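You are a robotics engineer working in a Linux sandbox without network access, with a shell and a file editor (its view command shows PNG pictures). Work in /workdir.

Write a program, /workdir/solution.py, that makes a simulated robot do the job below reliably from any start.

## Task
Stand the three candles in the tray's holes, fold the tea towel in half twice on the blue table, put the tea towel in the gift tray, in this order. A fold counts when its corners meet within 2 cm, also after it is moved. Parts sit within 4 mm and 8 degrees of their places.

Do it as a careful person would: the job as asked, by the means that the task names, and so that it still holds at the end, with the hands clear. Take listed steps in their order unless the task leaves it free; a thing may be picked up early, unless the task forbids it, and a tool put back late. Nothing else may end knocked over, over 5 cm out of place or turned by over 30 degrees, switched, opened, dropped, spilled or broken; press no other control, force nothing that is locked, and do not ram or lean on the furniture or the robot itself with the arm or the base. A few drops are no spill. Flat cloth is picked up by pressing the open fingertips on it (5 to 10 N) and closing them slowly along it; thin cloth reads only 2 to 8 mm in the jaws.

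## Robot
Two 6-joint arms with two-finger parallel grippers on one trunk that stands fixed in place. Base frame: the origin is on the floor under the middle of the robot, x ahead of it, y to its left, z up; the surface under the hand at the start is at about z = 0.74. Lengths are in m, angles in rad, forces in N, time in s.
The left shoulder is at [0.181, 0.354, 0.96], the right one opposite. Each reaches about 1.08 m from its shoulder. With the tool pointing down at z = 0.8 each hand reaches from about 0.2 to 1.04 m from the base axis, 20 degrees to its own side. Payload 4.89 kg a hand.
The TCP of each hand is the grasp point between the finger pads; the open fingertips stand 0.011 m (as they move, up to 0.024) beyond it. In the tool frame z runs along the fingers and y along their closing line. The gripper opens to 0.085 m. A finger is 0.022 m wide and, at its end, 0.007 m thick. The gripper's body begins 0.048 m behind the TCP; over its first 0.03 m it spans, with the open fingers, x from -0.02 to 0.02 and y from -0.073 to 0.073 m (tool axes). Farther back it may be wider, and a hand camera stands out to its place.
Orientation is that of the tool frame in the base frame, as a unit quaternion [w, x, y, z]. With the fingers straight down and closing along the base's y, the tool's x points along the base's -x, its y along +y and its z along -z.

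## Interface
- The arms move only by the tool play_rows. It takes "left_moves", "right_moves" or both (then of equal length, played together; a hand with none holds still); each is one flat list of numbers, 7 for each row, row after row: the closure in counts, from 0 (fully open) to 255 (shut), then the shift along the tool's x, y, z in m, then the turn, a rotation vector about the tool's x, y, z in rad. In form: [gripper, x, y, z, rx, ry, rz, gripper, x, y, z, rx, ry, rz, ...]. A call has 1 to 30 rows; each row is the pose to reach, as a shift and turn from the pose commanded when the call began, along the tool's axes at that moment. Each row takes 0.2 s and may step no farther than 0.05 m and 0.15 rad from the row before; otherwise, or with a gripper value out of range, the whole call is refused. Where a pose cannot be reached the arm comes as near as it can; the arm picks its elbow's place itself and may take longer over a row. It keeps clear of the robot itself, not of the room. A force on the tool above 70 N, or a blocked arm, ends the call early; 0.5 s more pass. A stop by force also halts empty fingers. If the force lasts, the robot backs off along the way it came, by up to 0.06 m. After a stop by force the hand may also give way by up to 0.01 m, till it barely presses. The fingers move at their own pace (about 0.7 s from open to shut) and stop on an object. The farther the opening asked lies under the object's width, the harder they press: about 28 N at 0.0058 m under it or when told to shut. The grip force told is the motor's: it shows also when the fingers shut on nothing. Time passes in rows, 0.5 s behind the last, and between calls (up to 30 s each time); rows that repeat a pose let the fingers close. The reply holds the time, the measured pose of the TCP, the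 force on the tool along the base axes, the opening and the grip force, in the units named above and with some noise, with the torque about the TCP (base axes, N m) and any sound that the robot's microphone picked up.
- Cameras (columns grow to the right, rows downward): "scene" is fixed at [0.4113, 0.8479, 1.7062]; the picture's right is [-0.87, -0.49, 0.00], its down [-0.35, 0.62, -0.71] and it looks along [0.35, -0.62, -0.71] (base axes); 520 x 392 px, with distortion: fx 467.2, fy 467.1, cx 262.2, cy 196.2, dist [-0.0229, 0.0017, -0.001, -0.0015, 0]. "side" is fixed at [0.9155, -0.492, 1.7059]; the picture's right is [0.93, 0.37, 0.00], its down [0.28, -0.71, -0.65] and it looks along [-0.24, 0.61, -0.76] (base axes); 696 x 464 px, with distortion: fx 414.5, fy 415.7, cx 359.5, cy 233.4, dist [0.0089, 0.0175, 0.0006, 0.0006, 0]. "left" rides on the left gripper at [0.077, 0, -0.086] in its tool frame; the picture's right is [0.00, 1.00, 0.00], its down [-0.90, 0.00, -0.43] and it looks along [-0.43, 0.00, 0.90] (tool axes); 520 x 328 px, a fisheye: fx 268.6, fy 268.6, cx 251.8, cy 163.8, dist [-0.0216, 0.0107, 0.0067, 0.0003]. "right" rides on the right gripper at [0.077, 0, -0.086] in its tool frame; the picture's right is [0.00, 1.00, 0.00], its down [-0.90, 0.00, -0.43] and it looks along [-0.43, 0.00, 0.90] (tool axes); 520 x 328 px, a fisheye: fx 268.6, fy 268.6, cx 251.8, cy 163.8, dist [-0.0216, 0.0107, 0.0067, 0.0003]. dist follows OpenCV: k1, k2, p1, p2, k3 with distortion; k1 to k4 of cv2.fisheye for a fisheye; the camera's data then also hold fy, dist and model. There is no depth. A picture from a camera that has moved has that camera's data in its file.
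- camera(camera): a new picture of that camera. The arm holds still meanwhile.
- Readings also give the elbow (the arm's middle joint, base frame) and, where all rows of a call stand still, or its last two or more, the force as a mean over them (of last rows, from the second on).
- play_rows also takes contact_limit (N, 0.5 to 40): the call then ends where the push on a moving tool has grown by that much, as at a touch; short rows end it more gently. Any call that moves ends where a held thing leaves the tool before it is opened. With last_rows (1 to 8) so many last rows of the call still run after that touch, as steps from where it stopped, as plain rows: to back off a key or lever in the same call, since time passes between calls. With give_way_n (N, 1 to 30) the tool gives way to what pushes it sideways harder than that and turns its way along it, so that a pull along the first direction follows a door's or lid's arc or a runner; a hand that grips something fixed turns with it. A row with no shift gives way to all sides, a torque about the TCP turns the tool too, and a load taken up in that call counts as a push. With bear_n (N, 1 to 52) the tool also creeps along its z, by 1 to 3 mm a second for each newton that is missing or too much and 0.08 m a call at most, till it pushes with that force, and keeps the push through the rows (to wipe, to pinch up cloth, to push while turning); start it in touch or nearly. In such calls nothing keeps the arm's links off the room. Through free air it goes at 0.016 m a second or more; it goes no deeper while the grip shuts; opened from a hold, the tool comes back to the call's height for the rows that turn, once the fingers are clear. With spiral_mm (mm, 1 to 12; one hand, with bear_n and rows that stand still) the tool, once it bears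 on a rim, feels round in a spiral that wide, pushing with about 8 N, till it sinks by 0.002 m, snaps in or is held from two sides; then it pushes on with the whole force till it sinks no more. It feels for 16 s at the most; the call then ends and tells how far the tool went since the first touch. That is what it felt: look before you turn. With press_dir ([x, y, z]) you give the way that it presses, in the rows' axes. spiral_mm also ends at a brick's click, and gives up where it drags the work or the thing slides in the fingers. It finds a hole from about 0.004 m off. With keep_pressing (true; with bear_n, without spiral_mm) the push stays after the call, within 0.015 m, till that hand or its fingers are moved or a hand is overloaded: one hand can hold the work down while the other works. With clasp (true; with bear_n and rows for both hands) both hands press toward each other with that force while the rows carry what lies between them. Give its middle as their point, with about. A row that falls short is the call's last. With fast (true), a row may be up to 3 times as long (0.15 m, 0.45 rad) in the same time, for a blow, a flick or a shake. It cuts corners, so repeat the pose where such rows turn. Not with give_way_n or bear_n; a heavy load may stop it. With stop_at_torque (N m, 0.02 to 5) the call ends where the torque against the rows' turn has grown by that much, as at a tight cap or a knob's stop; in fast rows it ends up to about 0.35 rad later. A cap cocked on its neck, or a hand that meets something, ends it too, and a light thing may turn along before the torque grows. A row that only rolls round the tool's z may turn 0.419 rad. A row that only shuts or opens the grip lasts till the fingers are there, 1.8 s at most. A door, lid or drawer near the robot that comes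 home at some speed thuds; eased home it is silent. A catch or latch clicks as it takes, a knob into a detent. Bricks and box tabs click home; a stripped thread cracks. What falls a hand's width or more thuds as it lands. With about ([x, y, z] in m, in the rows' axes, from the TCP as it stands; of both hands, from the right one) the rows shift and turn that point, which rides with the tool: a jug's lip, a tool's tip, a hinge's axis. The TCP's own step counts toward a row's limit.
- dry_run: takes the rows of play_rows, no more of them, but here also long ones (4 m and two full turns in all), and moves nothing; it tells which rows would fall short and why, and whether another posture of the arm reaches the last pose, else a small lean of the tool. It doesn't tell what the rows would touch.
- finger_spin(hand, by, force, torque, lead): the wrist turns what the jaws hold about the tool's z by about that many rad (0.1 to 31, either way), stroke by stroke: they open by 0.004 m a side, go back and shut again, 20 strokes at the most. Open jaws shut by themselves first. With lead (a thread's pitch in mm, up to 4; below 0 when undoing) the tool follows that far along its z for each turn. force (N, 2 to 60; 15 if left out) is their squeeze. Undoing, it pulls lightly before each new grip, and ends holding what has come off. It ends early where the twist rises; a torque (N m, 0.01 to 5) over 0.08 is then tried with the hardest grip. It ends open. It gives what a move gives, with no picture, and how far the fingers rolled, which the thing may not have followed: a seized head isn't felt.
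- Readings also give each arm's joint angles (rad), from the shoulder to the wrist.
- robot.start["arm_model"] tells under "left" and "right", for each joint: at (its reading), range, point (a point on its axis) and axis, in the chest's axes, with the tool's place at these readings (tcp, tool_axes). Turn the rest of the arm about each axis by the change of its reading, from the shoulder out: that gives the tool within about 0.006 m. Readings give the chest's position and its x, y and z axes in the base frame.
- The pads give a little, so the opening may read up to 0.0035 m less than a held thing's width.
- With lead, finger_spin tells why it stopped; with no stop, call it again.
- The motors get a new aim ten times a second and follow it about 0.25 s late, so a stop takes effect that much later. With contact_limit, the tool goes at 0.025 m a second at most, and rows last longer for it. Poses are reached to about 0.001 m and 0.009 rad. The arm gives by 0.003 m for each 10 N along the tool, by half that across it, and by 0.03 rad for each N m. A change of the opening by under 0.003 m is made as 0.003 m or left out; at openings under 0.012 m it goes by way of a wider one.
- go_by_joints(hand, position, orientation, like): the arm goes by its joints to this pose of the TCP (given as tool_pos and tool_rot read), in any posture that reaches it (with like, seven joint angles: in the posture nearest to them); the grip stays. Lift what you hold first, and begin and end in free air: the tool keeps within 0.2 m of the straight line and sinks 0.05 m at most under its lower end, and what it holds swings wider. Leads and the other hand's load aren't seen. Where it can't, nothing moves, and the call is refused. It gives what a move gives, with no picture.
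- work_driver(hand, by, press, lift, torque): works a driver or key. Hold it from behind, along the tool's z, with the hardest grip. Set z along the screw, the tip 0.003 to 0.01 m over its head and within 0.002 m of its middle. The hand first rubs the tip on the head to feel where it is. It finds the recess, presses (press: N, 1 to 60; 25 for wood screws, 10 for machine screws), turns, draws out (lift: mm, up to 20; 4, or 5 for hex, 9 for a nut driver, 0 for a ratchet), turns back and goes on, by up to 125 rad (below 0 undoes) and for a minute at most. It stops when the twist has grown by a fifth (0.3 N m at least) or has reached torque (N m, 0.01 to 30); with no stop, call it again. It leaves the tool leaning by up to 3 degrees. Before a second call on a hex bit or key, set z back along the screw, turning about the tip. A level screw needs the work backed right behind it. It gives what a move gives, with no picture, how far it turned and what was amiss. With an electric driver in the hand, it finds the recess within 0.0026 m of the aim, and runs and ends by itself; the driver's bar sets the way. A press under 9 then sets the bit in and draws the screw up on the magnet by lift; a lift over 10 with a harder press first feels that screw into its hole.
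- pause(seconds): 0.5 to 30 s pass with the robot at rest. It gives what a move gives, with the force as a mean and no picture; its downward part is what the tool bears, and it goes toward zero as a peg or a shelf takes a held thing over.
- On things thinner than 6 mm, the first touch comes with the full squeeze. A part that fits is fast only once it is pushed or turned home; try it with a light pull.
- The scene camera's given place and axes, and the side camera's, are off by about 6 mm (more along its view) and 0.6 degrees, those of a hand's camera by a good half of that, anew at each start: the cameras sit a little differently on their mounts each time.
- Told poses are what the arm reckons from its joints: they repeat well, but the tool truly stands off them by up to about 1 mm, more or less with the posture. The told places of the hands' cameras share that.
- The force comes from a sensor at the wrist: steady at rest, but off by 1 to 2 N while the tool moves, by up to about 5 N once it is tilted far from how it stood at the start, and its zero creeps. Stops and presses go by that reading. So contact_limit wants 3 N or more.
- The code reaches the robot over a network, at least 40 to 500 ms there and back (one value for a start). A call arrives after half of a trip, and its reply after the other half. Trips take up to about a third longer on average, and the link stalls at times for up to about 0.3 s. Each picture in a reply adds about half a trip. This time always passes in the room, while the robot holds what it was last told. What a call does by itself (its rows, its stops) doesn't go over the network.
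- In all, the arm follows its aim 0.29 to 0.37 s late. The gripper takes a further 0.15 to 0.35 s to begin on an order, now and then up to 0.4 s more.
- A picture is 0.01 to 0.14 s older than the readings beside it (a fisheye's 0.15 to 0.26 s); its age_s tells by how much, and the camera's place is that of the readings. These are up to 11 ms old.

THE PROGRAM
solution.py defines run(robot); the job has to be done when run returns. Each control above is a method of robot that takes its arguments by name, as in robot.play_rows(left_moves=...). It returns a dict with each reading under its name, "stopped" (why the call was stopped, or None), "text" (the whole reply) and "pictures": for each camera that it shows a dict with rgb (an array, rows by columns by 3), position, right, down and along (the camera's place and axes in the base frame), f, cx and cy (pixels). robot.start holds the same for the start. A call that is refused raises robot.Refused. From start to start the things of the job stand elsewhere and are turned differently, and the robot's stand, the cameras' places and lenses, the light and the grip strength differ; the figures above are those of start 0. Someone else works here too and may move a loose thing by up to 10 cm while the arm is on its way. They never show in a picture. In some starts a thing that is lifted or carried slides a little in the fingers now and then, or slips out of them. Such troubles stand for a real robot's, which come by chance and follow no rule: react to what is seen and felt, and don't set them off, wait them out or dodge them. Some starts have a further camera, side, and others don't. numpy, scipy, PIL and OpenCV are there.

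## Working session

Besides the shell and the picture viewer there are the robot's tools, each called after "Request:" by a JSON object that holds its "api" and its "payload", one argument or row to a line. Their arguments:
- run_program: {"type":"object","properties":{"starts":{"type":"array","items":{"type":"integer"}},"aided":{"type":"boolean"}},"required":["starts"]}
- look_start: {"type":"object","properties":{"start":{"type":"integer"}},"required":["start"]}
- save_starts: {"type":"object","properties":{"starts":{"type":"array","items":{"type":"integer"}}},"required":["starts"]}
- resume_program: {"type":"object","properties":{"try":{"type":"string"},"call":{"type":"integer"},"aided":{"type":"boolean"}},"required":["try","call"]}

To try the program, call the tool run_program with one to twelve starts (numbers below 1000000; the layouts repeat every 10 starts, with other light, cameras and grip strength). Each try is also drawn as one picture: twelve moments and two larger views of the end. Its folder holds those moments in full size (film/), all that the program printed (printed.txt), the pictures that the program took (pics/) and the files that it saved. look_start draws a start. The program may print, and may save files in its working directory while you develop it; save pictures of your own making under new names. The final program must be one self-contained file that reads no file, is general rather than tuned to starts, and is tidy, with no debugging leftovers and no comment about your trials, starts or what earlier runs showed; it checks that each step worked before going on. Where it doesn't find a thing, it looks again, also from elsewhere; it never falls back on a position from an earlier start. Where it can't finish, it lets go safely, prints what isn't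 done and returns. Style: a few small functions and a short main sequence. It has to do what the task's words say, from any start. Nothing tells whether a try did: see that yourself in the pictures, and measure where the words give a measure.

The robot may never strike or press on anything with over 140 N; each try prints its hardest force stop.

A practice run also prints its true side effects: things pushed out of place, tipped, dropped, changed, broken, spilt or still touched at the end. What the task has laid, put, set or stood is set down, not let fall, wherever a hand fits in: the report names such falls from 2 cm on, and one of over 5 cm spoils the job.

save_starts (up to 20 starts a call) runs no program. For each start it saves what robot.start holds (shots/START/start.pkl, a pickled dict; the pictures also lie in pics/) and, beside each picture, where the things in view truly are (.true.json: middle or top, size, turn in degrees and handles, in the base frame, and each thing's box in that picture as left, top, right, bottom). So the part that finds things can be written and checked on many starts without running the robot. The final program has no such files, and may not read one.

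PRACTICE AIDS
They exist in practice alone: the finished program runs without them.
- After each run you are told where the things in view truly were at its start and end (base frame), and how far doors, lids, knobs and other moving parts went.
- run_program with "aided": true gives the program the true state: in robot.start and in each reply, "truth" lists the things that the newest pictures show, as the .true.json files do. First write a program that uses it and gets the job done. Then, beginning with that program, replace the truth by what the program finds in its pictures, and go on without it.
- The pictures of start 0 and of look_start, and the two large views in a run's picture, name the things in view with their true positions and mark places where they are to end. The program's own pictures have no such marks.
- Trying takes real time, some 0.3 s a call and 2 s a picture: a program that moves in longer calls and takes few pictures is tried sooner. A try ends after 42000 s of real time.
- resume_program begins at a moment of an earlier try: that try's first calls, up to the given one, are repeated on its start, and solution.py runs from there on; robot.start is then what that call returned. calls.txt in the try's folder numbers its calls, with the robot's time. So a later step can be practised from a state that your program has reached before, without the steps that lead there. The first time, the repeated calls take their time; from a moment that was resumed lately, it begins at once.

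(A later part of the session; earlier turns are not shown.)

```bash
cd /workdir && cat src/towelsee.py src/towel.py
```

```text
TOWEL_LENGTH, TOWEL_WIDTH = 0.494, 0.354
STRIPES = (0.021, 0.038)  # from the short edges


class Corner:
    """A corner of the towel, with the directions in which its long and its short edge leave it."""

    def __init__(self, place, long, short, likeness=0.0):
        self.place, self.long, self.short, self.likeness = place, long, short, likeness
        self.inward = unit(long + short)


def blunt_corner(place, inward, likeness):
    return Corner(place, unit(inward + across(inward)), unit(inward - across(inward)), likeness)


def colour_map(view, points):
    """How much warmer and how much redder than the bare table these points look."""
    colours = np.array([view.sample(view.excess(*pair), points) for pair in ("rb", "rg")])
    bare = colours[0] < -0.08
    return colours - (np.median(colours[:, bare], axis=1)[:, None, None] if bare.any() else 0)


class Cloth:
    """The towel as it shows from above, put together from the nearest of the views at each place."""

    STEP = 0.002

    def __init__(self, scene, views):
        self.table, self.views, self.grid = scene.table, views, table_grid(scene.table, self.STEP, 0.012)
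        points = at_height(self.grid, TABLE_Z + 0.003)
        nearness = np.array([view.sample(view.clear, points) / np.sum((points - view.position) ** 2, axis=-1)
                             for view in views])
        best = nearness.argmax(axis=0)
        self.rgb = np.choose(best[..., None], [view.sample(view.rgb, points) for view in views])  # dev
        warmth, red = np.choose(best, [colour_map(view, points) for view in views])
        covered = (nearness.max(axis=0) > 0.5) & (np.maximum(warmth / 0.225, red / 0.2) > 0.55)
        yellow = np.choose(best, [view.sample(view.excess("g", "b"), points) for view in views])
        covered &= ~in_tray(scene.tray, self.grid, 0.025) | (on_tray_floor(scene.tray, self.grid) & (np.abs(yellow - 0.21) > 0.115))
        covered[covered] = scene.fixtures.query(self.grid[covered], distance_upper_bound=0.02)[0] > 0.01
        inside = ndimage.binary_fill_holes(largest(opened(covered, 1)))
        warmth, red = (image - np.median(image[inside | ~inside.any()]) for image in (warmth, red))
        self.mask, self.red = np.float32(inside), np.float32(np.clip(red / 0.14, 0, 1))
        self.printed = self.mask * ((warmth > 0.12) | (red > 0.09))
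        self.points, self.rim = self.grid[inside], self.grid[inside & ~ndimage.binary_erosion(inside)]
        self.share = len(self.points) * self.STEP ** 2 / (TOWEL_LENGTH * TOWEL_WIDTH)
        self.corners = self.find_corners() if len(self.points) else []

    def at(self, image, xy):
        """The values of one of this map's images at these places."""
        u, v = np.moveaxis(self.table.uv(xy) - self.table.uv(self.grid[0, 0]), -1, 0) / self.STEP
        return ndimage.map_coordinates(image, [v, u], order=1)

    def extent(self, start, direction):
        """How far the cloth goes on from start in this direction."""
        lines = Frame(start, direction).grid((-0.015, 0.016), (0.0005, 0.5), 0.001)
        return 0.001 * np.median(self.at(self.mask, lines).sum(axis=0))

    def corner_likeness(self, places, long, short):
        """From 0 to 1: how well the outline and the stripes fit corners that lie flat."""
        def mean(image, a, b):
            a, b = (np.ravel(values)[:, None, None] for values in np.meshgrid(a, b))
            return self.at(image, places + a * long + b * short).mean(axis=0)

        along, stripes = np.linspace(0.005, 0.055, 6), np.array(STRIPES)
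        edges = [mean(self.mask, *inner) - mean(self.mask, *outer)
                 for inner, outer in (((0.004, along), (-0.004, along)), ((along, 0.004), (along, -0.004)))]
        gaps = np.array([0.01, stripes.mean(), 0.049])
        striped = np.max([mean(self.red, stripes + off, along) - mean(self.red, gaps + off, along)
                          for off in (-0.002, 0, 0.002)], axis=0)
        return (edges[0] + edges[1] + 2 * striped) / 4

    def find_corners(self):
        """The corners that lie flat and free, clearest first."""
        tips = self.rim[self.at(cv2.blur(self.mask, (15, 15)), self.rim) < 0.42]
        inward = heading((self.at(self.mask, tips[:, None] + circle(0.025)) @ circle(1)).T)
        found = []
        for turn, side in itertools.product(np.radians(np.arange(-15, 16, 5)), (np.pi / 4, -np.pi / 4)):
            long, short = towards(inward + turn - side).T, towards(inward + turn + side).T
            places = tips - 0.001 * (long + short)
            found += [Corner(*fit) for fit in zip(places, long, short, self.corner_likeness(places, long, short)) if fit[3] > 0.7]
        corners = []
        for corner in sorted(found, key=lambda corner: -corner.likeness):
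            if all(np.linalg.norm(corner.place - other.place) > 0.03 for other in corners):
                corners.append(corner)
        return corners

    def handles(self):
        """The corners; then the places where the outline juts out: the sharper and more striped, the likelier."""
        kernel = np.float32(disc(0.04 / self.STEP))
        cover = self.at(cv2.filter2D(self.mask, -1, kernel / kernel.sum()), self.rim)
        stripes = self.grid[self.mask * cv2.morphologyEx(self.red, cv2.MORPH_TOPHAT, disc(3)) > 0.4]
        handles = list(self.corners)
        for share, place in sorted(zip(cover, self.rim), key=lambda entry: entry[0]):
            if share < 0.44 and all(np.linalg.norm(place - handle.place) > 0.045 for handle in handles):
                inward = unit(self.points[np.linalg.norm(self.points - place, axis=1) < 0.05].mean(axis=0) - place + 1e-9)
                striped = min(np.sum(np.linalg.norm(stripes - place, axis=1) < 0.05) / 40, 1)
                handles.append(blunt_corner(place, inward, 0.35 * min((0.5 - share) / 0.25, 1) + 0.25 * striped))
        return handles

    def overlaid(self, corner):
        """Higher where another layer lies across this corner's long edge: its print shows in the edge's plain margin."""
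        def cost(slant):
            def mean(image, insets, length):
                a, b = (values[..., None] for values in np.meshgrid(np.arange(0.05, length, 0.004), insets))
                return self.at(image, corner.place + a * corner.long + (b + slant * a) * corner.short).mean()

            outline = mean(self.mask, 0.004, 0.11) - mean(self.mask, -0.004, 0.11)
            return mean(self.printed, np.arange(0.004, 0.03, 0.004), 0.36) + 0.3 * (1 - outline)

        return min(map(cost, np.arange(-0.14, 0.15, 0.02)))

    def long_edges(self):
        """Pairs of handles at the ends of a long edge, those that lie most freely first."""
        handles, pairs = self.handles(), []
        for corner in self.corners:
            end = corner.place + (TOWEL_LENGTH - 0.025) * corner.long
            other = min(handles, key=lambda handle: np.linalg.norm(handle.place - end))
            if np.linalg.norm(other.place - end) < 0.11:
                pairs.append((corner, other))
        return sorted(pairs, key=lambda pair: self.overlaid(pair[0]) - 0.1 * pair[1].likeness)

    def long_edge(self):
        """A frame at the middle of a long edge that lies straight between two corners, v into the cloth; or None."""
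        for first, second in itertools.combinations(self.corners, 2):
            span = second.place - first.place
            if (abs(np.linalg.norm(span) - TOWEL_LENGTH) < 0.02 and first.short @ second.short > 0.9
                    and min(first.long @ unit(span), -second.long @ unit(span)) > 0.95):
                return Frame(first.place + span / 2, across(span) * np.sign(across(span) @ first.short))
        return None


FINGER = 0.0245  # the shut fingertips beyond the grasp point
CLOTH_Z = TABLE_Z + 0.001
DIAGONAL = np.hypot(TOWEL_LENGTH, TOWEL_WIDTH)
RUN_UP = 0.1  # how much farther than its length the cloth is drawn while it is laid


def tip_pose(xy, height, yaw, tilt=0.0, roll=0.0):
    """The pose that has the lowest edge of the shut fingertips this high above the cloth on the table."""
    pose = pose_at((*xy, CLOTH_Z + height + 0.011 * abs(np.sin(tilt)) + 0.008 * abs(np.sin(roll))), yaw, tilt, roll)
    pose[:3] -= FINGER * axes(pose)[:, 2]
    return pose


def fingertips(pose):
    return (pose[:3] + FINGER * axes(pose)[:, 2])[:2]


def finger_retreat(opening):
    """How much shorter the fingers are at this opening than when shut."""
    return 1.6 * opening ** 2


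def reach_tip(hand, xy, height, yaw, tilt=None, roll=None):
    """The pose with the fingertips at this point. What isn't given of tilt and roll is as small as the reach allows."""
    free = np.array([tilt is None, roll is None])
    helpful = unit(free * towards(bearing(hand, xy) - yaw + 1e-9)) * np.sign(distance_to(hand, xy) - 0.5)
    poses = (tip_pose(xy, height, yaw, *np.where(free, lean * helpful, (tilt or 0, roll or 0)))
             for lean in np.arange(0, 0.6 + min(7 * height, 0.7), 0.05))
    return within_reach(hand, max(poses, key=lambda pose: min(spare_reach(hand, pose), 0.01)))


def reach_margin(hand, xy, height=0.0):
    """Roughly how much farther out or in the fingertips could go at this height above the table."""
    distance = distance_to(hand, xy)
    return np.minimum(np.interp(height, [0, 0.1, 0.35, 0.62], [1.04, 1.09, 1.09, 1.0]) - distance, distance - 0.3)


def free_margin(scene, xy):
    """How far these points are from the tray's side of the table and from the things at the back."""
    beside = scene.tray.uv(xy)[..., 0] * np.sign(scene.tray.uv(scene.table.origin)[0]) - 0.158
    return np.minimum(beside, scene.fixtures.query(xy, distance_upper_bound=0.08)[0] - 0.03)


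def edge_margin(scene, xy):
    u, v = np.moveaxis(scene.table.uv(xy), -1, 0)
    return np.minimum(scene.table.length / 2 - np.abs(u), np.minimum(v, scene.table.depth - v)) - 0.012


class Lane(Frame):
    """Where hanging cloth is laid down: it will cover v from -length to 0. holds: the u of each hand."""

    def __init__(self, origin, deep, length, holds, over_edge, score=0.0):
        super().__init__(origin, deep)
        self.length, self.holds, self.over_edge, self.score = length, holds, over_edge, score

    def way(self, rest, sweep):
        """Place (v) and height of the fingertips. The lower edge is swept back by the table's edge or by its top."""
        start, length = -self.length - RUN_UP, self.length
        touch = (start, sweep) if self.over_edge else (0.03 - length, length - 0.035)
        return [(start, length + 0.025), touch, (-0.06, 0.03), (0, rest)]


def find_lane(scene, length, width, holds, then=(), yaw=None, ahead=None, over_edge=0.3):
    """The best lane for cloth of this size. then: (hand, u, v) that is to be well within reach afterwards;
    yaw: the line along which it needs no turning of the cloth; ahead: the direction that it is to have, roughly;
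    over_edge: the merit of drawing the cloth up over the table's near edge."""
    middles, turns = table_grid(scene.table, 0.02).reshape(-1, 2), scene.table.yaw + np.radians(np.arange(0, 360, 7.5))
    middles = middles[free_margin(scene, middles) > 0]
    origin, deep = np.repeat(middles, len(turns), axis=0), np.tile(towards(turns).T, (len(middles), 1))
    left, sides, start = deep[:, ::-1] * [-1, 1], np.linspace(-width / 2, width / 2, 4), -length - RUN_UP
    laid = np.array([origin + u * left + v * deep for u in sides for v in np.linspace(-length, 0.02, 5)])
    hung = np.array([origin + u * left + start * deep for u in sides])
    room = np.min([*free_margin(scene, laid), *edge_margin(scene, laid), *(free_margin(scene, hung) + 0.03)], axis=0)
    beyond = scene.table.uv(hung)[..., 1].max(axis=0) < -0.045
    merit = 2 * np.minimum(room, 0.03) + np.where(beyond, over_edge, -0.3 * (edge_margin(scene, hung).min(axis=0) < 0))
    merit -= 0 if yaw is None else 0.03 * np.abs(left @ towards(yaw))
    merit -= 0 if ahead is None else np.maximum(0.6 - deep @ ahead, 0)
    scores = []
    for sign in (1, -1):
        ends = [{hand: origin + sign * u * left + v * deep for hand, u in holds.items()} for v in (start, 0)]
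        reach = np.min([reach_margin(hand, places[hand], height) for places, height in zip(ends, (length, 0)) for hand in holds]
                       + [reach_margin(hand, origin + sign * u * left + v * deep) - 0.08 for hand, u, v in then], axis=0)
        apart = np.min([arm_gap(places) for places in ends], axis=0) - 0.2 if len(holds) == 2 else 1
        scores.append(merit + np.minimum(reach, 0.1) + 0.5 * np.minimum(apart, 0.1)
                      + 20 * np.minimum(np.minimum(room, reach), np.minimum(apart, 0)))
        scene.dev = getattr(scene, "dev", [])[-1:] + [(room, reach, apart + 0 * room)]  # dev
    mirrored, best = np.unravel_index(np.argmax(scores), np.shape(scores))
    lane = Lane(origin[best], deep[best], length, {hand: -u if mirrored else u for hand, u in holds.items()}, beyond[best], np.max(scores))
    lane.info = f"{np.round(scene.table.uv(origin[best]), 2)} {np.degrees(wrap(heading(deep[best]) - scene.table.yaw)):.0f} room {room[best]:.3f} reach {scene.dev[mirrored][1][best]:.3f} apart {scene.dev[mirrored][2][best]:.2f} edge {lane.over_edge}"  # dev
    return lane


def press_on(arms, poses, opening):
    """Sets the open fingertips down on the cloth under these poses."""
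    go(arms, {hand: raised(pose, pose[2] + 0.025) for hand, pose in poses.items()}, opening)
    for hand, pose in poses.items():
        arms.move({hand: [raised(pose, pose[2] - 0.016)]}, contact_limit=4)


def pinch(arms, poses, opening):
    """Presses the open fingertips on the cloth under these poses and shuts them along it."""
    press_on(arms, poses, opening)
    arms.move({hand: [raised(arms.aim[hand], arms.aim[hand][2] - 0.0015)] for hand in poses})
    rise = max(finger_retreat(opening) - 0.006, 0)
    arms.play({hand: [(raised(arms.aim[hand], arms.aim[hand][2] + share * rise), (1 - share) * opening)
                      for share in (1 / 3, 2 / 3, 1)] for hand in poses})
    arms.log(f"pinched {opening}", *poses)  # dev


def lift(arms, places, height, yaws, tilt=None):
    """Raises the held cloth till it hangs, and takes each hand over its place."""
    ways = {}
    for hand, there in places.items():
        start = arms.aim[hand]
        here = fingertips(start)
        ways[hand] = [within_reach(hand, raised(start, start[2] + 0.03))] + [
            reach_tip(hand, here + share * (there - here), rise * height, start[3] + share * (yaws[hand] - start[3]), tilt)
            for share, rise in ((0.1, 0.5), (0.4, 1), (0.7, 1), (1, 1))]
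    arms.move(ways, cloth=True)
    arms.log("lifted", *places)  # dev


def hand_gap(arms):
    return fingertips(arms.pose("left")) - fingertips(arms.pose("right"))


def stretch(arms, most):
    """Moves the hands apart till the cloth between them is taut. Returns their distance then, or None."""
    shift = np.r_[unit(hand_gap(arms)) * (most - np.linalg.norm(hand_gap(arms))) / 2, 0, 0, 0, 0]
    ends = {hand: [within_reach(hand, arms.aim[hand] + SIDE[hand] * shift)] for hand in HANDS}
    taut = arms.move(ends, cloth=True, contact_limit=3)
    arms.log(f"taut {np.linalg.norm(hand_gap(arms)):.3f} {bool(taut)}", *HANDS)  # dev
    return np.linalg.norm(hand_gap(arms)) if taut else None


def lay(arms, lane, way, yaws, tilt=None, speed=0.2):
    """Lays the hanging cloth down, drawing it along so that its lower edge trails."""
    arms.move({hand: [reach_tip(hand, lane.at(u, v), height, yaws[hand], tilt) for v, height in way]
               for hand, u in lane.holds.items()}, speed, cloth=True)
    arms.log("laid", *lane.holds)  # dev


def release(arms, strokes, opening=0.04):
    """Opens the fingers and draws each hand off by its stroke, which lays the pinched fold flat."""
    arms.grip(dict.fromkeys(strokes, opening))
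    arms.move({hand: [within_reach(hand, arms.aim[hand] + np.r_[stroke, rise, 0, 0, 0]) for rise in (0.002, 0.06)]
               for hand, stroke in strokes.items()}, speed=0.12)


def see_towel(arms, scene, attempt=0):
    """The cloth as both hands see it from above the free part of the table."""
    middle = scene.table.at(0.15, 0.2)
    return Cloth(scene, survey(arms, middle, (scene.table.yaw + heading(middle)) / 2, attempt, 0.56))


def see_closer(arms, scene, cloth, places):
    """The same cloth, with each hand's place seen from near by."""
    targets = {hand: at_height(xy, TABLE_Z) for hand, xy in places.items()}
    return Cloth(scene, cloth.views + look_at(arms, targets, 0.36, slant=0.15, offset=0.2))


CORNER_INSET, CORNER_OPENING = 0.04, 0.06


def grip_point(corner):
    return corner.place + CORNER_INSET * corner.inward


def pinchable(scene, hand, corner):
    xy = grip_point(corner)
    return reach_margin(hand, xy) > -0.03 and edge_margin(scene, xy) > 0.015 and free_margin(scene, xy) > -0.02


def corner_grip(hand, corner):
    """The pose that pinches this corner along its middle line, the cloth on the side of the other hand."""
    xy = grip_point(corner)
    turn = np.clip(wrap(heading(corner.inward) + SIDE[hand] * np.pi / 2 - bearing(hand, xy)), -2.6, 2.6)
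    for share in (1, 0.75, 0.5, 0.25, 0):
        askew = wrap(turn, np.pi) * (1 - share)
        pose = reach_tip(hand, xy, 0, bearing(hand, xy) + np.clip(turn - askew, -2.6, 2.6), roll=0)
        if np.linalg.norm(fingertips(pose) - xy) < 0.001:
            return pose
    return reach_tip(hand, xy, 0, bearing(hand, xy), roll=0)


def share_out(scene, pairs):
    """The first of these pairs of handles that the two hands can pinch together, by hands; or None."""
    for pair in pairs:
        for grips in (dict(zip(HANDS, pair)), dict(zip(HANDS, pair[::-1]))):
            if (all(pinchable(scene, hand, corner) for hand, corner in grips.items())
                    and arm_gap({hand: grip_point(corner) for hand, corner in grips.items()}) > 0.2):
                return grips
    return None


def far_pairs(handles):
    """Pairs of handles that lie far apart, the likeliest to be corners first."""
    def length(pair):
        return np.linalg.norm(pair[0].place - pair[1].place)

    pairs = [pair for pair in itertools.combinations(handles, 2) if length(pair) > 0.38]
    return sorted(pairs, key=lambda pair: -pair[0].likeness - pair[1].likeness - 3 * min(length(pair), 0.52))


def single_grip(scene, cloth):
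    """The likeliest corner that a hand can pinch, or else any place on the cloth's outline; by hand."""
    inner = [blunt_corner(place, unit(cloth.points.mean(axis=0) - place + 1e-9), 0) for place in cloth.rim[::20]]
    choices = [(hand, handle) for handle in cloth.handles() + inner for hand in HANDS if pinchable(scene, hand, handle)]
    handy = max(HANDS, key=lambda hand: trail_lane(scene, hand).score)
    return dict(sorted(choices, key=lambda choice: choice[1].likeness + 0.5 * (choice[0] == handy))[-1:])


def trail_lane(scene, hand):
    return find_lane(scene, DIAGONAL - 0.04, 0.16, {hand: 0}, [(OTHER[hand], 0, -0.55)],
                     ahead=np.array([0, SIDE[hand]]), over_edge=-0.3)


def trail(arms, scene, hand):
    """Lays the cloth that hangs from one hand out in a line. Returns where its held end is."""
    lane = trail_lane(scene, hand)
    arms.log(f"trail {hand} {lane.info}")  # dev
    yaws = {hand: near_bearing(hand, lane.origin, lane.yaw - SIDE[hand] * np.pi / 2)}
    lift(arms, {hand: lane.at(0, -lane.length - RUN_UP)}, lane.length + 0.025, yaws)
    lay(arms, lane, lane.way(0.002, lane.length / 2), yaws)
    release(arms, {hand: 0.035 * lane.deep})
    return [lane.origin]


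def spread_lane(scene, length, gap):
    """The lane for cloth that hangs this far down from two points this far apart."""
    return find_lane(scene, length, gap + 0.09, {hand: SIDE[hand] * (gap - 0.008) / 2 for hand in HANDS},
                     [(hand, SIDE[hand] * min(gap, 0.45) / 2, -length) for hand in HANDS])


def side_yaws(lane):
    return dict.fromkeys(HANDS, heading(-across(lane.left * np.sign(lane.holds["left"]))))


def spread(arms, scene, length):
    """Stretches the cloth between the hands and lays it down. Returns where its held ends are."""
    lane, slack = spread_lane(scene, length, 0.42), np.linalg.norm(hand_gap(arms)) - 0.015
    lift(arms, {hand: lane.at(np.sign(u) * slack / 2, -0.22) for hand, u in lane.holds.items()}, 0.38, side_yaws(lane))
    if gap := stretch(arms, DIAGONAL - 0.03):
        lane = spread_lane(scene, length, gap)
    arms.log(f"spread {lane.info}")  # dev
    way = [(0.05 - length, length + 0.07), *lane.way(0.002, length / 2)]
    lay(arms, lane, way, side_yaws(lane))
    release(arms, {hand: 0.035 * unit(lane.deep + np.sign(u) * lane.left) for hand, u in lane.holds.items()})
    return [lane.at(u, 0) for u in lane.holds.values()]


def open_out(arms, scene, cloth, last):
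    """One step towards a flat towel: by a long edge, else by the ends of a trail, else by one corner.
    last: where the points lie that were held in the step before; returns those of this step."""
    def held_last(corner):
        return any(np.linalg.norm(corner.place - place) < 0.1 for place in last)

    edges = [pair for pair in cloth.long_edges() if cloth.share > 0.45 and not all(map(held_last, pair))]
    by_edge = share_out(scene, edges)
    grips = by_edge or (len(last) == 1 and share_out(scene, far_pairs(cloth.handles()))) or single_grip(scene, cloth)
    if not grips:
        return []
    arms.log(f"chosen {'E' if by_edge else ''}" + " ".join(f"{h[0]}{np.linalg.norm(cloth.true[:, :2] - k.place, axis=1).argmin()}:{k.likeness:.2f}/{1000 * np.linalg.norm(cloth.true[:, :2] - k.place, axis=1).min():.0f}" for h, k in grips.items()))  # dev
    pinch(arms, {hand: corner_grip(hand, corner) for hand, corner in grips.items()}, CORNER_OPENING)
    return spread(arms, scene, 0.33 if by_edge else 0.3) if len(grips) == 2 else trail(arms, scene, *grips)


def depth_at(cloth, edge, u):
    """How far the cloth reaches from its straight edge at this place."""
    return 0.02 + cloth.extent(edge.at(u, 0.02), edge.deep)


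def end_at(cloth, edge, sign, v):
    """The point of the towel's short edge on this side that is this far from its straight long edge."""
    return edge.at(sign * (0.15 + cloth.extent(edge.at(sign * 0.15, v), sign * edge.left)), v)


def flat_edge(cloth):
    """The straight long edge of the towel if more than the half next to it lies flat, with its stripes in view."""
    edge = cloth.long_edge()
    if edge is None or depth_at(cloth, edge, 0) < 0.235:
        return None
    insets = np.arange(0.004, 0.058, 0.002)
    for sign, v in itertools.product((1, -1), (0.06, 0.12, 0.16, 0.19, 0.21)):
        end = end_at(cloth, edge, sign, v)
        red = cloth.at(cloth.red, end - sign * np.outer(insets, edge.left))
        cloth.dev = getattr(cloth, "dev", []) + [(round(1000 * abs(edge.uv(end)[0])), round(float(red.sum()), 1), round(1000 * red @ insets / (red.sum() + 1e-9)))]  # dev
        if (abs(sign * edge.uv(end)[0] - TOWEL_LENGTH / 2) > 0.035 or red.sum() < 4
                or abs(red @ insets / red.sum() - np.mean(STRIPES) - 0.002) > 0.008):
            return None
    return edge


def crease_grip(hand, xy, crease):
    """The pose that pinches up a fold along this direction."""
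    return reach_tip(hand, xy, 0, near_bearing(hand, xy, heading(crease), np.pi), roll=0)


def turned(yaw, crease):
    """The yaw nearest to this one that has the held fold along the direction crease."""
    return yaw + wrap(heading(crease) - yaw, np.pi)


def fold_lengthwise(arms, scene, cloth, edge):
    """Lifts the flat towel by the middles of its short edges and lays it down doubled. Returns the lane, or None."""
    signs = max((dict(zip(HANDS, order)) for order in ((1, -1), (-1, 1))),
                key=lambda signs: arm_gap({hand: edge.at(sign * 0.23, 0.18) for hand, sign in signs.items()}))
    cloth = see_closer(arms, scene, cloth, {hand: edge.at(sign * 0.22, 0.1) for hand, sign in signs.items()})
    edge = cloth.long_edge()
    if edge is None:
        return None
    corners = {hand: edge.at(sign * TOWEL_LENGTH / 2, 0) for hand, sign in signs.items()}
    ends = {hand: corner + TOWEL_WIDTH / 2 * unit(end_at(cloth, edge, signs[hand], TOWEL_WIDTH / 2) - corner)
            for hand, corner in corners.items()}
    crease = unit(ends["left"] - ends["right"])
    poses = {hand: crease_grip(hand, ends[hand] - SIDE[hand] * 0.016 * crease, crease) for hand in HANDS}
    arms.log(f"ends {[np.round(1000 * edge.uv(e)) for e in ends.values()]} true {np.round(1000 * edge.uv(cloth_truth(arms))).astype(int).tolist()} off {[np.round(1000 * edge.uv(fingertips(e))) for e in poses.values()]}")  # dev
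    if any(abs(edge.deep @ (fingertips(poses[hand]) - ends[hand])) > 0.003 for hand in HANDS):
        return None
    pinch(arms, poses, 0.055)
    length, slack = TOWEL_WIDTH / 2 - 0.005, np.linalg.norm(hand_gap(arms)) - 0.006
    lane = find_lane(scene, length, TOWEL_LENGTH, {hand: SIDE[hand] * slack / 2 for hand in HANDS}, [("right", 0, 0)], edge.yaw)
    arms.log(f"fold1 {lane.info}")  # dev
    yaws = {hand: turned(pose[3], lane.left) for hand, pose in poses.items()}
    lift(arms, {hand: lane.at(u, 0.03 - length) for hand, u in lane.holds.items()}, length + 0.06, yaws)
    gap = stretch(arms, TOWEL_LENGTH + 0.01) or slack
    lane.holds = {hand: np.sign(u) * (gap - 0.005) / 2 for hand, u in lane.holds.items()}
    lay(arms, lane, lane.way(0.003, length / 2), yaws)
    release(arms, dict.fromkeys(HANDS, 0.005 * lane.deep))
    return lane
```

```bash
cd /workdir && cat fold2.py devhead.py exp_r1.py; echo -------; cat exp_013.py
```

```text
NOSE = 0.02  # how much of the second fold is between the fingers
PACKET_HANG = TOWEL_LENGTH / 2 - NOSE


def snap(arms, tag, frame=None, hand="right"):  # dev
    arms.tag = tag  # dev
    arms.look(hand)  # dev
    if not arms.thing("tea towel"):  # dev
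        side_look(arms, tag, frame)  # dev
    else:  # dev
        report(arms, tag, frame)  # dev


def strip_edge(cloth, crease_side):
    """A frame at the middle of the open edge of the once folded towel, v towards its crease."""
    middle, along, _, _ = bounding_box(cloth.points)
    box = Frame(middle, across(along) * np.sign(across(along) @ crease_side))
    left, right = (box.at(u, -cloth.extent(box.at(u, 0), -box.deep)) for u in (0.2, -0.2))
    edge = Frame((left + right) / 2, across(right - left))
    left, right = (cloth.extent(edge.at(0, 0.05), sign * edge.left) for sign in (1, -1))
    return Frame(edge.at((left - right) / 2, 0), edge.deep)


def raise_ridge(arms, xy, direction):
    """Pinches the first crease at xy and lets go: a ridge of both layers stays standing in this direction."""
    pose = crease_grip("right", xy, direction)
    pinch(arms, {"right": pose}, 0.055)
    arms.move({"right": [raised(pose, pose[2] + 0.008)] * 2}, cloth=True)
    arms.grip({"right": 0.04})
    arms.move({"right": [raised(pose, pose[2] + 0.045)]})


def clasp(arms, pose, opening=0.04):
    """Shuts the fingers on a ridge that stands under this pose, without touching the cloth beside it."""
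    def at(width):
        return raised(pose, pose[2] - finger_retreat(width))

    arms.move({"right": [raised(pose, arms.aim["right"][2]), at(opening)]}, jaws={"right": opening})
    arms.play({"right": [(at(share * opening), max(share - 0.3, 0) * opening) for share in (1, 0.65, 0.3, 0, 0)]})
    arms.log(f"clasped {opening}", "right")  # dev


def packet_lane(scene):
    """The lane for the second fold: just inside the table's near edge, where the right hand works best."""
    ends = scene.table.at(np.arange(-0.5, 0.5, 0.005), PACKET_HANG + 0.027)
    outline = np.array([ends + scene.table.at(u, v) - scene.table.origin for u in (-0.095, 0.095) for v in (-0.3, -0.1, 0.03)])
    cost = np.abs(distance_to("right", ends) - 0.65) - 20 * np.minimum(free_margin(scene, outline).min(axis=0), 0)
    return Lane(ends[cost.argmin()], scene.table.deep, PACKET_HANG, {"right": 0}, True)


def fold_across(arms, scene, edge, width, hover=0.008, sweep=0.04):
    """Lifts the strip by a ridge across its middle and lays it down doubled. Returns the lane."""
    raise_ridge(arms, edge.at(0, width - 0.018), edge.deep)
    snap(arms, "ridge", edge)  # dev
    pose = reach_tip("right", edge.at(0, width / 2 + 0.003), hover, arms.aim["right"][3], roll=0)
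    clasp(arms, pose)
    snap(arms, "clasp", edge)  # dev
    lane = packet_lane(scene)
    yaws, way = {"right": turned(pose[3] + 0.5, lane.left)}, lane.way(0.007, sweep)
    lift(arms, {"right": lane.at(0, way[0][0])}, PACKET_HANG + 0.04, yaws, pose[4])
    lay(arms, lane, way[1:], yaws, pose[4])
    release(arms, {"right": 0.004 * lane.deep})
    return lane


def packet_nose(cloth, ahead):
    """A frame at the middle of the second fold, v away from the cloth."""
    middle = cloth.points.mean(axis=0)
    box = Frame(middle, bounding_box(cloth.points)[1])
    box = Frame(middle, box.deep * np.sign(box.deep @ ahead))
    left, right = (box.at(u, cloth.extent(box.at(u, 0), box.deep)) for u in (0.05, -0.05))
    front = Frame((left + right) / 2, across(right - left))
    left, right = (cloth.extent(front.at(0, -0.04), sign * front.left) for sign in (1, -1))
    return Frame(front.at((left - right) / 2, 0), front.deep)


def scoop(arms, nose):
    """One finger holds the folded towel down while the other turns the fold up against it."""
    yaw = near_bearing("right", nose.origin, heading(nose.left), np.pi)
    outwards = np.sign(across(towards(yaw)) @ nose.deep)
    tilt = reach_tip("right", nose.at(0, -0.012), 0, yaw, roll=-0.06 * outwards)[4]

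    def pose(opening):
        slope = np.interp(opening, [0, 0.012, 0.02, 0.04], [0.12, 0.25, 0.25, -0.06])
        tips = tip_pose(nose.at(0, opening / 2 - 0.038), 0.003 + opening * slope / 2 - 0.008 * abs(slope),
                        yaw, tilt, slope * outwards)
        return raised(tips, tips[2] - finger_retreat(opening))

    openings = np.linspace(0.052, 0, 10)
    press_on(arms, {"right": pose(openings[0])}, openings[0])
    offset = np.r_[0, 0, arms.aim["right"][2] - pose(openings[0])[2], 0, 0, 0]
    arms.log(f"down {offset[2]:.4f} reach {spare_reach('right', pose(openings[0])):.3f}", "right")  # dev
    arms.play({"right": [(pose(now) + offset, soon * (soon > 0.012))
                         for now, soon in zip([*openings, 0, 0], [*openings[1:], 0, 0, 0])]})
    arms.log("scooped", "right")  # dev


def lay_in_tray(arms, scene, nose, sweep=0.06):
    """Takes the folded towel by its fold and draws it into the tray over the near rim."""
    scoop(arms, nose)
    snap(arms, "scooped", nose)  # dev
    lane = Lane(scene.tray.at(0, -0.083), scene.tray.deep, PACKET_HANG, {"right": 0}, True)
    front = min(-0.3, (-0.05 - scene.table.uv(lane.origin)[1]) / (lane.deep @ scene.table.deep))
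    yaws, tilt = {"right": arms.aim["right"][3] + wrap(lane.yaw - nose.yaw)}, arms.aim["right"][4]
    lift(arms, {"right": lane.at(0, front)}, PACKET_HANG + 0.08, yaws, tilt)
    side_look(arms, "hung3", lane)  # dev
    lay(arms, lane, [(front, sweep), (-0.2, sweep), (-0.04, 0.04), (0, 0.012)], yaws, tilt, 0.15)
    release(arms, {"right": 0.004 * lane.deep}, 0.03)
    arms.tag = "tray"  # dev
    view, = look_at(arms, {"right": at_height(scene.tray.at(0, -0.2), TABLE_Z)}, 0.36, scene.tray.yaw, 0.0, 0.2)
    report(arms, f"tray {sweep}", lane)  # dev


def see_packet(arms, scene, lane):
    arms.tag = "packet"
    cloth = Cloth(scene, look_at(arms, {"right": at_height(lane.at(0, -0.1), TABLE_Z)}, 0.36, lane.yaw, 0.1, 0.25))
    nose = packet_nose(cloth, lane.deep)
    arms.log(f"packet lengths {[round(1000 * (0.03 + cloth.extent(nose.at(u, -0.03), -nose.deep))) for u in (-0.06, 0, 0.06)]} widths {[round(1000 * (cloth.extent(nose.at(0, v), nose.left) + cloth.extent(nose.at(0, v), -nose.left))) for v in (-0.03, -0.12, -0.21)]}")
    report(arms, "box", nose)
    return nose


def cloth_truth(arms):
    return np.array(arms.thing("tea towel")[0]["own_corners"])


def report(arms, tag, frame=None):
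    if not arms.thing("tea towel"):
        return None
    t = arms.thing("tea towel")[0]
    c = np.array(t["own_corners"])
    apart = np.linalg.norm(c[:, None] - c, axis=-1)
    if frame is not None:
        c[:, :2] = frame.uv(c); c[:, 2] -= CLOTH_Z
    arms.log(f"== {tag}: {np.round(c * 1000).astype(int).tolist()} open {t['lies_open']} top {t['top_z']} pairs {np.sort(np.round(1000 * apart[np.triu_indices(4, 1)]).astype(int)).tolist()}")
    return np.array(t["own_corners"])


def see(arms, scene, tag, frame=None):
    arms.tag = tag
    cloth = see_towel(arms, scene)
    if not arms.thing("tea towel"):
        side_look(arms, "x")
    cloth.true = report(arms, tag, frame)
    return cloth


def side_look(arms, tag, frame=None):
    arms.truth = arms.robot.camera(camera="scene").get("truth") or arms.truth
    arms.calls += 1
    report(arms, tag, frame)



def resumed(robot):
    robot.start = {**robot.pause(seconds=0.5), "pictures": {}}
    arms = Arms(robot)
    here = arms.pose("right")
    key = min(SCENES, key=lambda k: np.linalg.norm(np.array(SCENES[k]["right"]) - here[:3]) + abs(SCENES[k]["clock"] - arms.readings["clock"]))
    p = SCENES[key]
    table = Frame(*p["table"][:2]); table.length, table.depth = p["table"][2:]
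    scene = Scene(table, Frame(*p["tray"]))
    scene.fixtures = spatial.KDTree(np.array(p["back"] + [(9, 9)]))
    arms.rest = {hand: rest_pose(hand, bearing(hand, table.at(SIDE[hand] * table.length / 2, 0))) for hand in HANDS}
    back = np.array(p["back"])
    pickle.dump(dict(table=vars(scene.table), tray=vars(scene.tray), back=back), open("scene.pkl", "wb"))
    arms.log(f"resumed {key}")
    return arms, scene, p


def run(robot):
    arms, scene, p = resumed(robot)
    lane = fold_across(arms, scene, Frame(*p["edge"]), 0.174)
    nose = see_packet(arms, scene, lane)
    lay_in_tray(arms, scene, nose)
-------


def cloth_truth(arms):
    return np.array(arms.thing("tea towel")[0]["own_corners"])


def report(arms, tag, frame=None):
    if not arms.thing("tea towel"):
        return None
    t = arms.thing("tea towel")[0]
    c = np.array(t["own_corners"])
    apart = np.linalg.norm(c[:, None] - c, axis=-1)
    if frame is not None:
        c[:, :2] = frame.uv(c); c[:, 2] -= CLOTH_Z
    arms.log(f"== {tag}: {np.round(c * 1000).astype(int).tolist()} open {t['lies_open']} top {t['top_z']} pairs {np.sort(np.round(1000 * apart[np.triu_indices(4, 1)]).astype(int)).tolist()}")
    return np.array(t["own_corners"])


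def see(arms, scene, tag, frame=None):
    arms.tag = tag
    cloth = see_towel(arms, scene)
    if not arms.thing("tea towel"):
        side_look(arms, "x")
    cloth.true = report(arms, tag, frame)
    return cloth


def side_look(arms, tag, frame=None):
    arms.truth = arms.robot.camera(camera="scene").get("truth") or arms.truth
    arms.calls += 1
    report(arms, tag, frame)


def strip_edge(cloth, crease_side):
    """A frame at the middle of the open edge of the once folded towel, v towards its crease."""
    middle, along, _, _ = bounding_box(cloth.points)
    box = Frame(middle, across(along) * np.sign(across(along) @ crease_side))
    left, right = (box.at(u, -cloth.extent(box.at(u, 0), -box.deep)) for u in (0.2, -0.2))
    edge = Frame((left + right) / 2, across(right - left))
    left, right = (cloth.extent(edge.at(0, 0.05), sign * edge.left) for sign in (1, -1))
    return Frame(edge.at((left - right) / 2, 0), edge.deep)


def clasp(arms, hand, pose, opening, hover):
    """Shuts the fingers just above the cloth, on a fold that stands there."""
    def at(width):
        return raised(pose, pose[2] + hover - finger_retreat(width))

    arms.grip({hand: opening})
    arms.move({hand: [raised(pose, arms.aim[hand][2]), at(opening)]}, speed=0.15)
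    widths = np.linspace(opening, 0, 7)
    arms.play({hand: [(at(a), b) for a, b in zip(widths, widths[1:])] + [(at(0), 0.0)] * 2})
    arms.log(f"clasped {opening}", hand)


def scoop(arms, hand, nose, inward, opening=0.06, depth=0.045):
    pose = crease_grip(hand, nose + (depth - opening / 2) * inward, across(inward))
    press_on(arms, {hand: tip_pose(fingertips(pose), 0, pose[3], pose[4], 0.06 * np.sign(across(towards(pose[3])) @ inward))}, opening)
    widths, start = np.linspace(opening, 0, 9), arms.aim[hand]
    shifts = np.r_[0, 0, (opening - widths[1:]) / 2]
    arms.play({hand: [(start + np.r_[s * inward, 0, 0, 0, 0], w) for s, w in zip(shifts, np.r_[widths[1:], 0, 0])]}, bear_n=7)
    arms.log(f"scooped {np.linalg.norm(fingertips(pose) - nose - (depth - opening / 2) * inward):.3f}" + arms.text()[:100], hand)


PACKET_HANG = 0.214


def fold_across(arms, scene, edge, width, sweep, shift):
    hand = "right"
    pose = crease_grip(hand, edge.at(0, width - 0.02), edge.deep)
    pinch(arms, {hand: pose}, 0.075)
    arms.move({hand: [within_reach(hand, raised(pose, pose[2] + rise)) for rise in (0.035, 0.012)]}, speed=0.1, cloth=True)
    arms.grip({hand: 0.04})
    arms.move({hand: [within_reach(hand, raised(pose, pose[2] + 0.05))]})
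    side_look(arms, "ridge", edge)
    arms.tag = "ridge"; arms.look(hand)
    pose = reach_tip(hand, edge.at(0, width / 2 - shift), 0, pose[3], roll=0)
    clasp(arms, hand, pose, 0.07, 0.005)
    side_look(arms, "clasp", edge)
    lane = find_lane(scene, PACKET_HANG, 0.19, {hand: 0}, [(hand, 0, 0)], over_edge=1)
    arms.log(f"fold2 {lane.info}")
    yaws = {hand: turned(pose[3] + 0.5, lane.left)}
    way = lane.way(0.007, sweep)
    lift(arms, {hand: lane.at(0, way[0][0])}, PACKET_HANG + 0.05, yaws, pose[4])
    side_look(arms, "hung2", lane)
    lay(arms, lane, way[:2], yaws, pose[4], 0.15)
    side_look(arms, "low2", lane)
    lay(arms, lane, way[2:], yaws, pose[4], 0.15)
    side_look(arms, "laid2", lane)
    release(arms, {hand: 0.004 * lane.deep})
    return lane


def lay_in_tray(arms, scene, yaw, tilt, sweep):
    tray = Lane(scene.tray.at(0, -0.095), scene.tray.deep, PACKET_HANG, {"right": 0}, True)
    front = min(-0.3, (-0.055 - scene.table.uv(tray.origin)[1]) / (tray.deep @ scene.table.deep))
    yaws = {"right": yaw}
    lift(arms, {"right": tray.at(0, front)}, PACKET_HANG + 0.09, yaws, tilt)
    side_look(arms, "hung3", tray)
    lay(arms, tray, [(front, sweep)], yaws, tilt, 0.15)
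    side_look(arms, "low3", tray)
    lay(arms, tray, [(-0.19, sweep), (-0.04, 0.04), (0, 0.012)], yaws, tilt, 0.15)
    side_look(arms, "laid3", tray)
    pose = arms.aim["right"]
    release(arms, {"right": 0.004 * tray.deep}, 0.03)
    arms.tag = "tray"
    look_at(arms, {"right": at_height(scene.tray.at(0, -0.17), TABLE_Z)}, 0.42, scene.tray.yaw, 0.1, 0.2)
    report(arms, f"tray {sweep}", tray)
    return pose


def stow(arms, scene, cloth, lane, sweeps):
    middle, along, length, width = bounding_box(cloth.points)
    box = Frame(middle, along * np.sign(along @ lane.deep))
    arms.log(f"packet {length:.3f} {width:.3f} lengths {[round(1000 * (cloth.extent(box.at(u, 0), box.deep) + cloth.extent(box.at(u, 0), -box.deep))) for u in (-0.06, 0, 0.06)]} widths {[round(1000 * (cloth.extent(box.at(0, v), box.left) + cloth.extent(box.at(0, v), -box.left))) for v in (-0.09, 0, 0.09)]}")
    report(arms, "box", box)
    scoop(arms, "right", box.at(0, cloth.extent(middle, box.deep)), -box.deep)
    side_look(arms, "scooped", box)
    pose = arms.aim["right"]
    yaw = pose[3] + wrap(scene.tray.yaw - box.yaw)
    pose = lay_in_tray(arms, scene, yaw, pose[4], sweeps[0])
    go(arms, {"right": raised(pose, pose[2] + 0.06)}, 0.05)
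    clasp(arms, "right", pose, 0.05, 0.0)
    side_look(arms, "again", scene.tray)
    arms.move({"right": [reach_tip("right", scene.tray.at(0, v), h, yaw, pose[4]) for v, h in ((-0.1, 0.05), (-0.16, 0.16), (-0.22, 0.3))]}, 0.15, cloth=True)
    lay_in_tray(arms, scene, yaw, pose[4], sweeps[1])


def run(robot):
    arms = Arms(robot)
    rng = np.random.default_rng(int(abs(robot.start["pictures"]["scene"]["position"][0]) * 1e4))
    scene = find_scene(arms)
    back = scene.clutter[scene.table.uv(scene.clutter)[:, 1] > 0.53]
    done = place_candles(arms, scene)
    arms.log(f"CANDLES {done}")
    scene.fixtures = spatial.KDTree(np.vstack([back, (9, 9)]))
    pickle.dump(dict(table=vars(scene.table), tray=vars(scene.tray), back=back), open("scene.pkl", "wb"))
    last = []
    for n in range(12):
        cloth = see(arms, scene, f"s{n}")
        edge = flat_edge(cloth)
        arms.log(f"share {cloth.share:.2f} corners {[round(float(k.likeness), 2) for k in cloth.corners]} {'FLAT' if edge else ''}")
        if edge:
            arms.tag = "flat"
            if lane := fold_lengthwise(arms, scene, cloth, edge):
                cloth, last = see(arms, scene, "fold1", lane), []
                edge = strip_edge(cloth, lane.deep)
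                arms.tag = "strip"
                sign = np.sign(edge.left @ lane.left * lane.holds["left"])
                true = cloth.true
                cloth = see_closer(arms, scene, cloth, {hand: edge.at(sign * SIDE[hand] * 0.17, 0.08) for hand in HANDS})
                cloth.true = true
                edge = strip_edge(cloth, lane.deep)
                report(arms, "strip", edge)
                depths = [round(1000 * depth_at(cloth, edge, u)) for u in (-0.21, -0.15, 0, 0.15, 0.21)]
                arms.log(f"STRIP depths {depths} length {2 * cloth.extent(edge.at(0, 0.05), edge.left):.3f} corners {[round(float(k.likeness), 2) for k in cloth.corners]}")
                if max(depths) < 200:
                    break
        if arms.readings["clock"] > 470:
            return
        last = open_out(arms, scene, cloth, last)
    pickle.dump(vars(edge), open("edge.pkl", "wb"))
    sweep, shift, sweeps = rng.choice([0.03, 0.08]), rng.choice([0, 0.012]), rng.permutation([0.06, 0.11])
    arms.log(f"!VARIANT {sweep} {shift} {sweeps}")
    lane = fold_across(arms, scene, edge, depth_at(cloth, edge, 0), sweep, shift)
    arms.tag = "holes"
    sight_holes(arms, scene)
    cloth = see(arms, scene, "fold2", lane)
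    arms.tag = "packet"
    cloth = see_closer(arms, scene, cloth, {"right": cloth.points.mean(axis=0)})
    stow(arms, scene, cloth, lane, sweeps)
```

```bash
cd /workdir; cat mock.py
```

```text
"""Kinematic mock: checks rows, reach and code paths. Pictures are rendered from top views."""
import runpy, sys, os, pickle, copy
import numpy as np, cv2
from scipy.spatial.transform import Rotation
D={}; exec(open('/workdir/dev2.py').read(), D)
class Refused(Exception): pass
class Mock:
    Refused=Refused
    def __init__(s, S, stages):
        s.S=S; s.stages=stages; s.stage=0
        st=pickle.load(open('/workdir/shots/0/start.pkl','rb')); s.lens={k:v for k,v in st['pictures']['left'].items() if k not in('rgb',)}
        s.P={h:np.array(st[h+'_tool_pos'],float) for h in S['HANDS']}; s.R={h:np.diag([-1.,1,-1]) for h in S['HANDS']}; s.w={h:.085 for h in S['HANDS']}
        s.clock=0; s.gap=9; s.start={**st,**s.read(None)}; s.held=False; s.bad=0
    def truth(s):
        return [dict(name='tea towel',own_corners=s.stages[s.stage][1].tolist(),lies_open=.5,top_z=.75,centre=[0,0,0])]
    def read(s,stopped):
        r=dict(clock=s.clock,stopped=stopped,text='ok',truth=s.truth())
        for h in s.P:
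            x,y,z,w=Rotation.from_matrix(s.R[h]).as_quat()
            r.update({h+'_tool_pos':s.P[h].tolist(),h+'_tool_rot':[w,x,y,z],h+'_grip_width':max(s.w[h],.003),h+'_grip_force':0,h+'_wrist_force':[0,0,0]})
        return r
    def play_rows(s,left_moves=None,right_moves=None,**o):
        rows={h:np.reshape(m,(-1,7)) for h,m in (('left',left_moves),('right',right_moves)) if m is not None}
        assert len({len(r) for r in rows.values()})==1
        P0,R0=dict(s.P),dict(s.R); stopped=None
        for h,r in rows.items():
            assert 1<=len(r)<=30 and r[:,0].min()>=0 and r[:,0].max()<=255,(len(r),r[:,0])
            assert np.linalg.norm(np.diff(np.vstack([[0,0,0],r[:,1:4]]),axis=0),axis=1).max()<=0.0501*(3 if o.get('fast') else 1)
            q=Rotation.from_rotvec(np.vstack([[0,0,0],r[:,4:]])); assert (q[:-1].inv()*q[1:]).magnitude().max()<=0.1501*(3 if o.get('fast') else 1),(q[:-1].inv()*q[1:]).magnitude()
        for i in range(len(r)):
            for h,r in rows.items():
                s.P[h]=P0[h]+R0[h]@r[i,1:4]; s.R[h]=R0[h]@Rotation.from_rotvec(r[i,4:]).as_matrix(); s.w[h]=.085*(1-r[i,0]/255)
                yaw,roll,pitch=Rotation.from_matrix(s.R[h]).as_euler('ZXY'); pose=np.r_[s.P[h],yaw,s.S['wrap'](np.pi-pitch),roll]
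                if s.S['spare_reach'](h,pose)<-0.003: s.bad+=1; print('REACH',h,np.round(pose,2),round(s.S['spare_reach'](h,pose),3))
                tip=s.P[h][2]+s.R[h][2,2]*(0.0245-1.6*s.w[h]**2)
                if tip<0.741 and o.get('contact_limit'): s.P[h][2]+=0.741-tip; stopped='touch'
                elif tip<0.729: print('DEEP',h,np.round(pose,3))
                if s.w[h]<0.001 and s.P[h][2]>0.9: s.held=True
            s.gap=min(s.gap,s.S['arm_gap'](s.P)); s.clock+=.2
            if len(rows)==2 and o.get('contact_limit') and np.linalg.norm(s.P['left']-s.P['right'])>0.45: stopped='touch'
            if stopped: break
        if s.held and min(s.w.values())>0.01: s.held=False; s.stage=min(s.stage+1,len(s.stages)-1)
        s.clock+=.8
        return s.read(stopped)
    def pause(s,seconds): return s.read(None)
    def camera(s,camera):
        if camera not in s.P: return dict(truth=s.truth(),pictures={})
        R=s.R[camera]; A=np.array([[0,1,0],[-.9028,0,-.43],[-.43,0,.9028]])@R.T; pos=s.P[camera]+R@[.077,0,-.086]
        L=s.lens; y,x=np.indices((328,520)); x=(x+.5-L['cx'])/L['f']; y=(y+.5-L['cy'])/L['f']; th=np.hypot(x,y)+1e-9
        ray=np.stack([np.sin(th)*x/th,np.sin(th)*y/th,np.cos(th)],-1)@A; t=(0.743-pos[2])/np.minimum(ray[...,2],-1e-3); xy=pos[:2]+t[...,None]*ray[...,:2]
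        c=s.stages[s.stage][0]; uv=(c.table.uv(xy)-c.table.uv(c.grid[0,0]))/c.STEP
        rgb=cv2.remap(c.rgb,np.float32(uv),None,cv2.INTER_LINEAR,borderValue=(90,90,90)).astype(np.uint8)
        return dict(truth=s.truth(),pictures={camera:{**L,'dist':[0,0,0,0],'fy':L['f'],'rgb':rgb,'position':pos,'right':A[0],'down':A[1],'along':A[2]}})
def mock_run(d,tags,seed=0):
    os.chdir('/workdir'); S={}; exec(open('solution.py').read(),S)
    M={t:(c,tc) for t,c,tc,sc in D['maps'](d)}; sc=D['load_scene'](d)
    os.makedirs('/tmp/mock',exist_ok=True); os.chdir('/tmp/mock')
    for f in os.listdir('.'): os.remove(f)
    robot=Mock(S,[M[t] for t in tags]); robot.start['pictures']['scene']['position']=[0.4+seed*1e-4+1e-6,0,0]
    def find_scene(arms):
        arms.rest={h:S['rest_pose'](h,S['bearing'](h,sc.table.at(S['SIDE'][h]*sc.table.length/2,0))) for h in S['HANDS']}
        arms.mount={h:np.zeros(3) for h in S['HANDS']}
        scene=S['Scene'](sc.table,sc.tray); scene.clutter=sc.back; scene.fixtures=sc.fixtures; return scene
    if os.environ.get('FLAT'): S['flat_edge']=lambda c:c.long_edge()
    S['find_scene']=find_scene; S['place_candles']=lambda *a:True; S['sight_holes']=lambda *a:[]
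    S['run'](robot); print('clock',round(robot.clock),'gap',round(float(robot.gap),2),'bad',robot.bad)
if __name__=='__main__':
    for seed in sys.argv[3:] or [0]: mock_run(sys.argv[1],sys.argv[2].split(','),int(seed))
```

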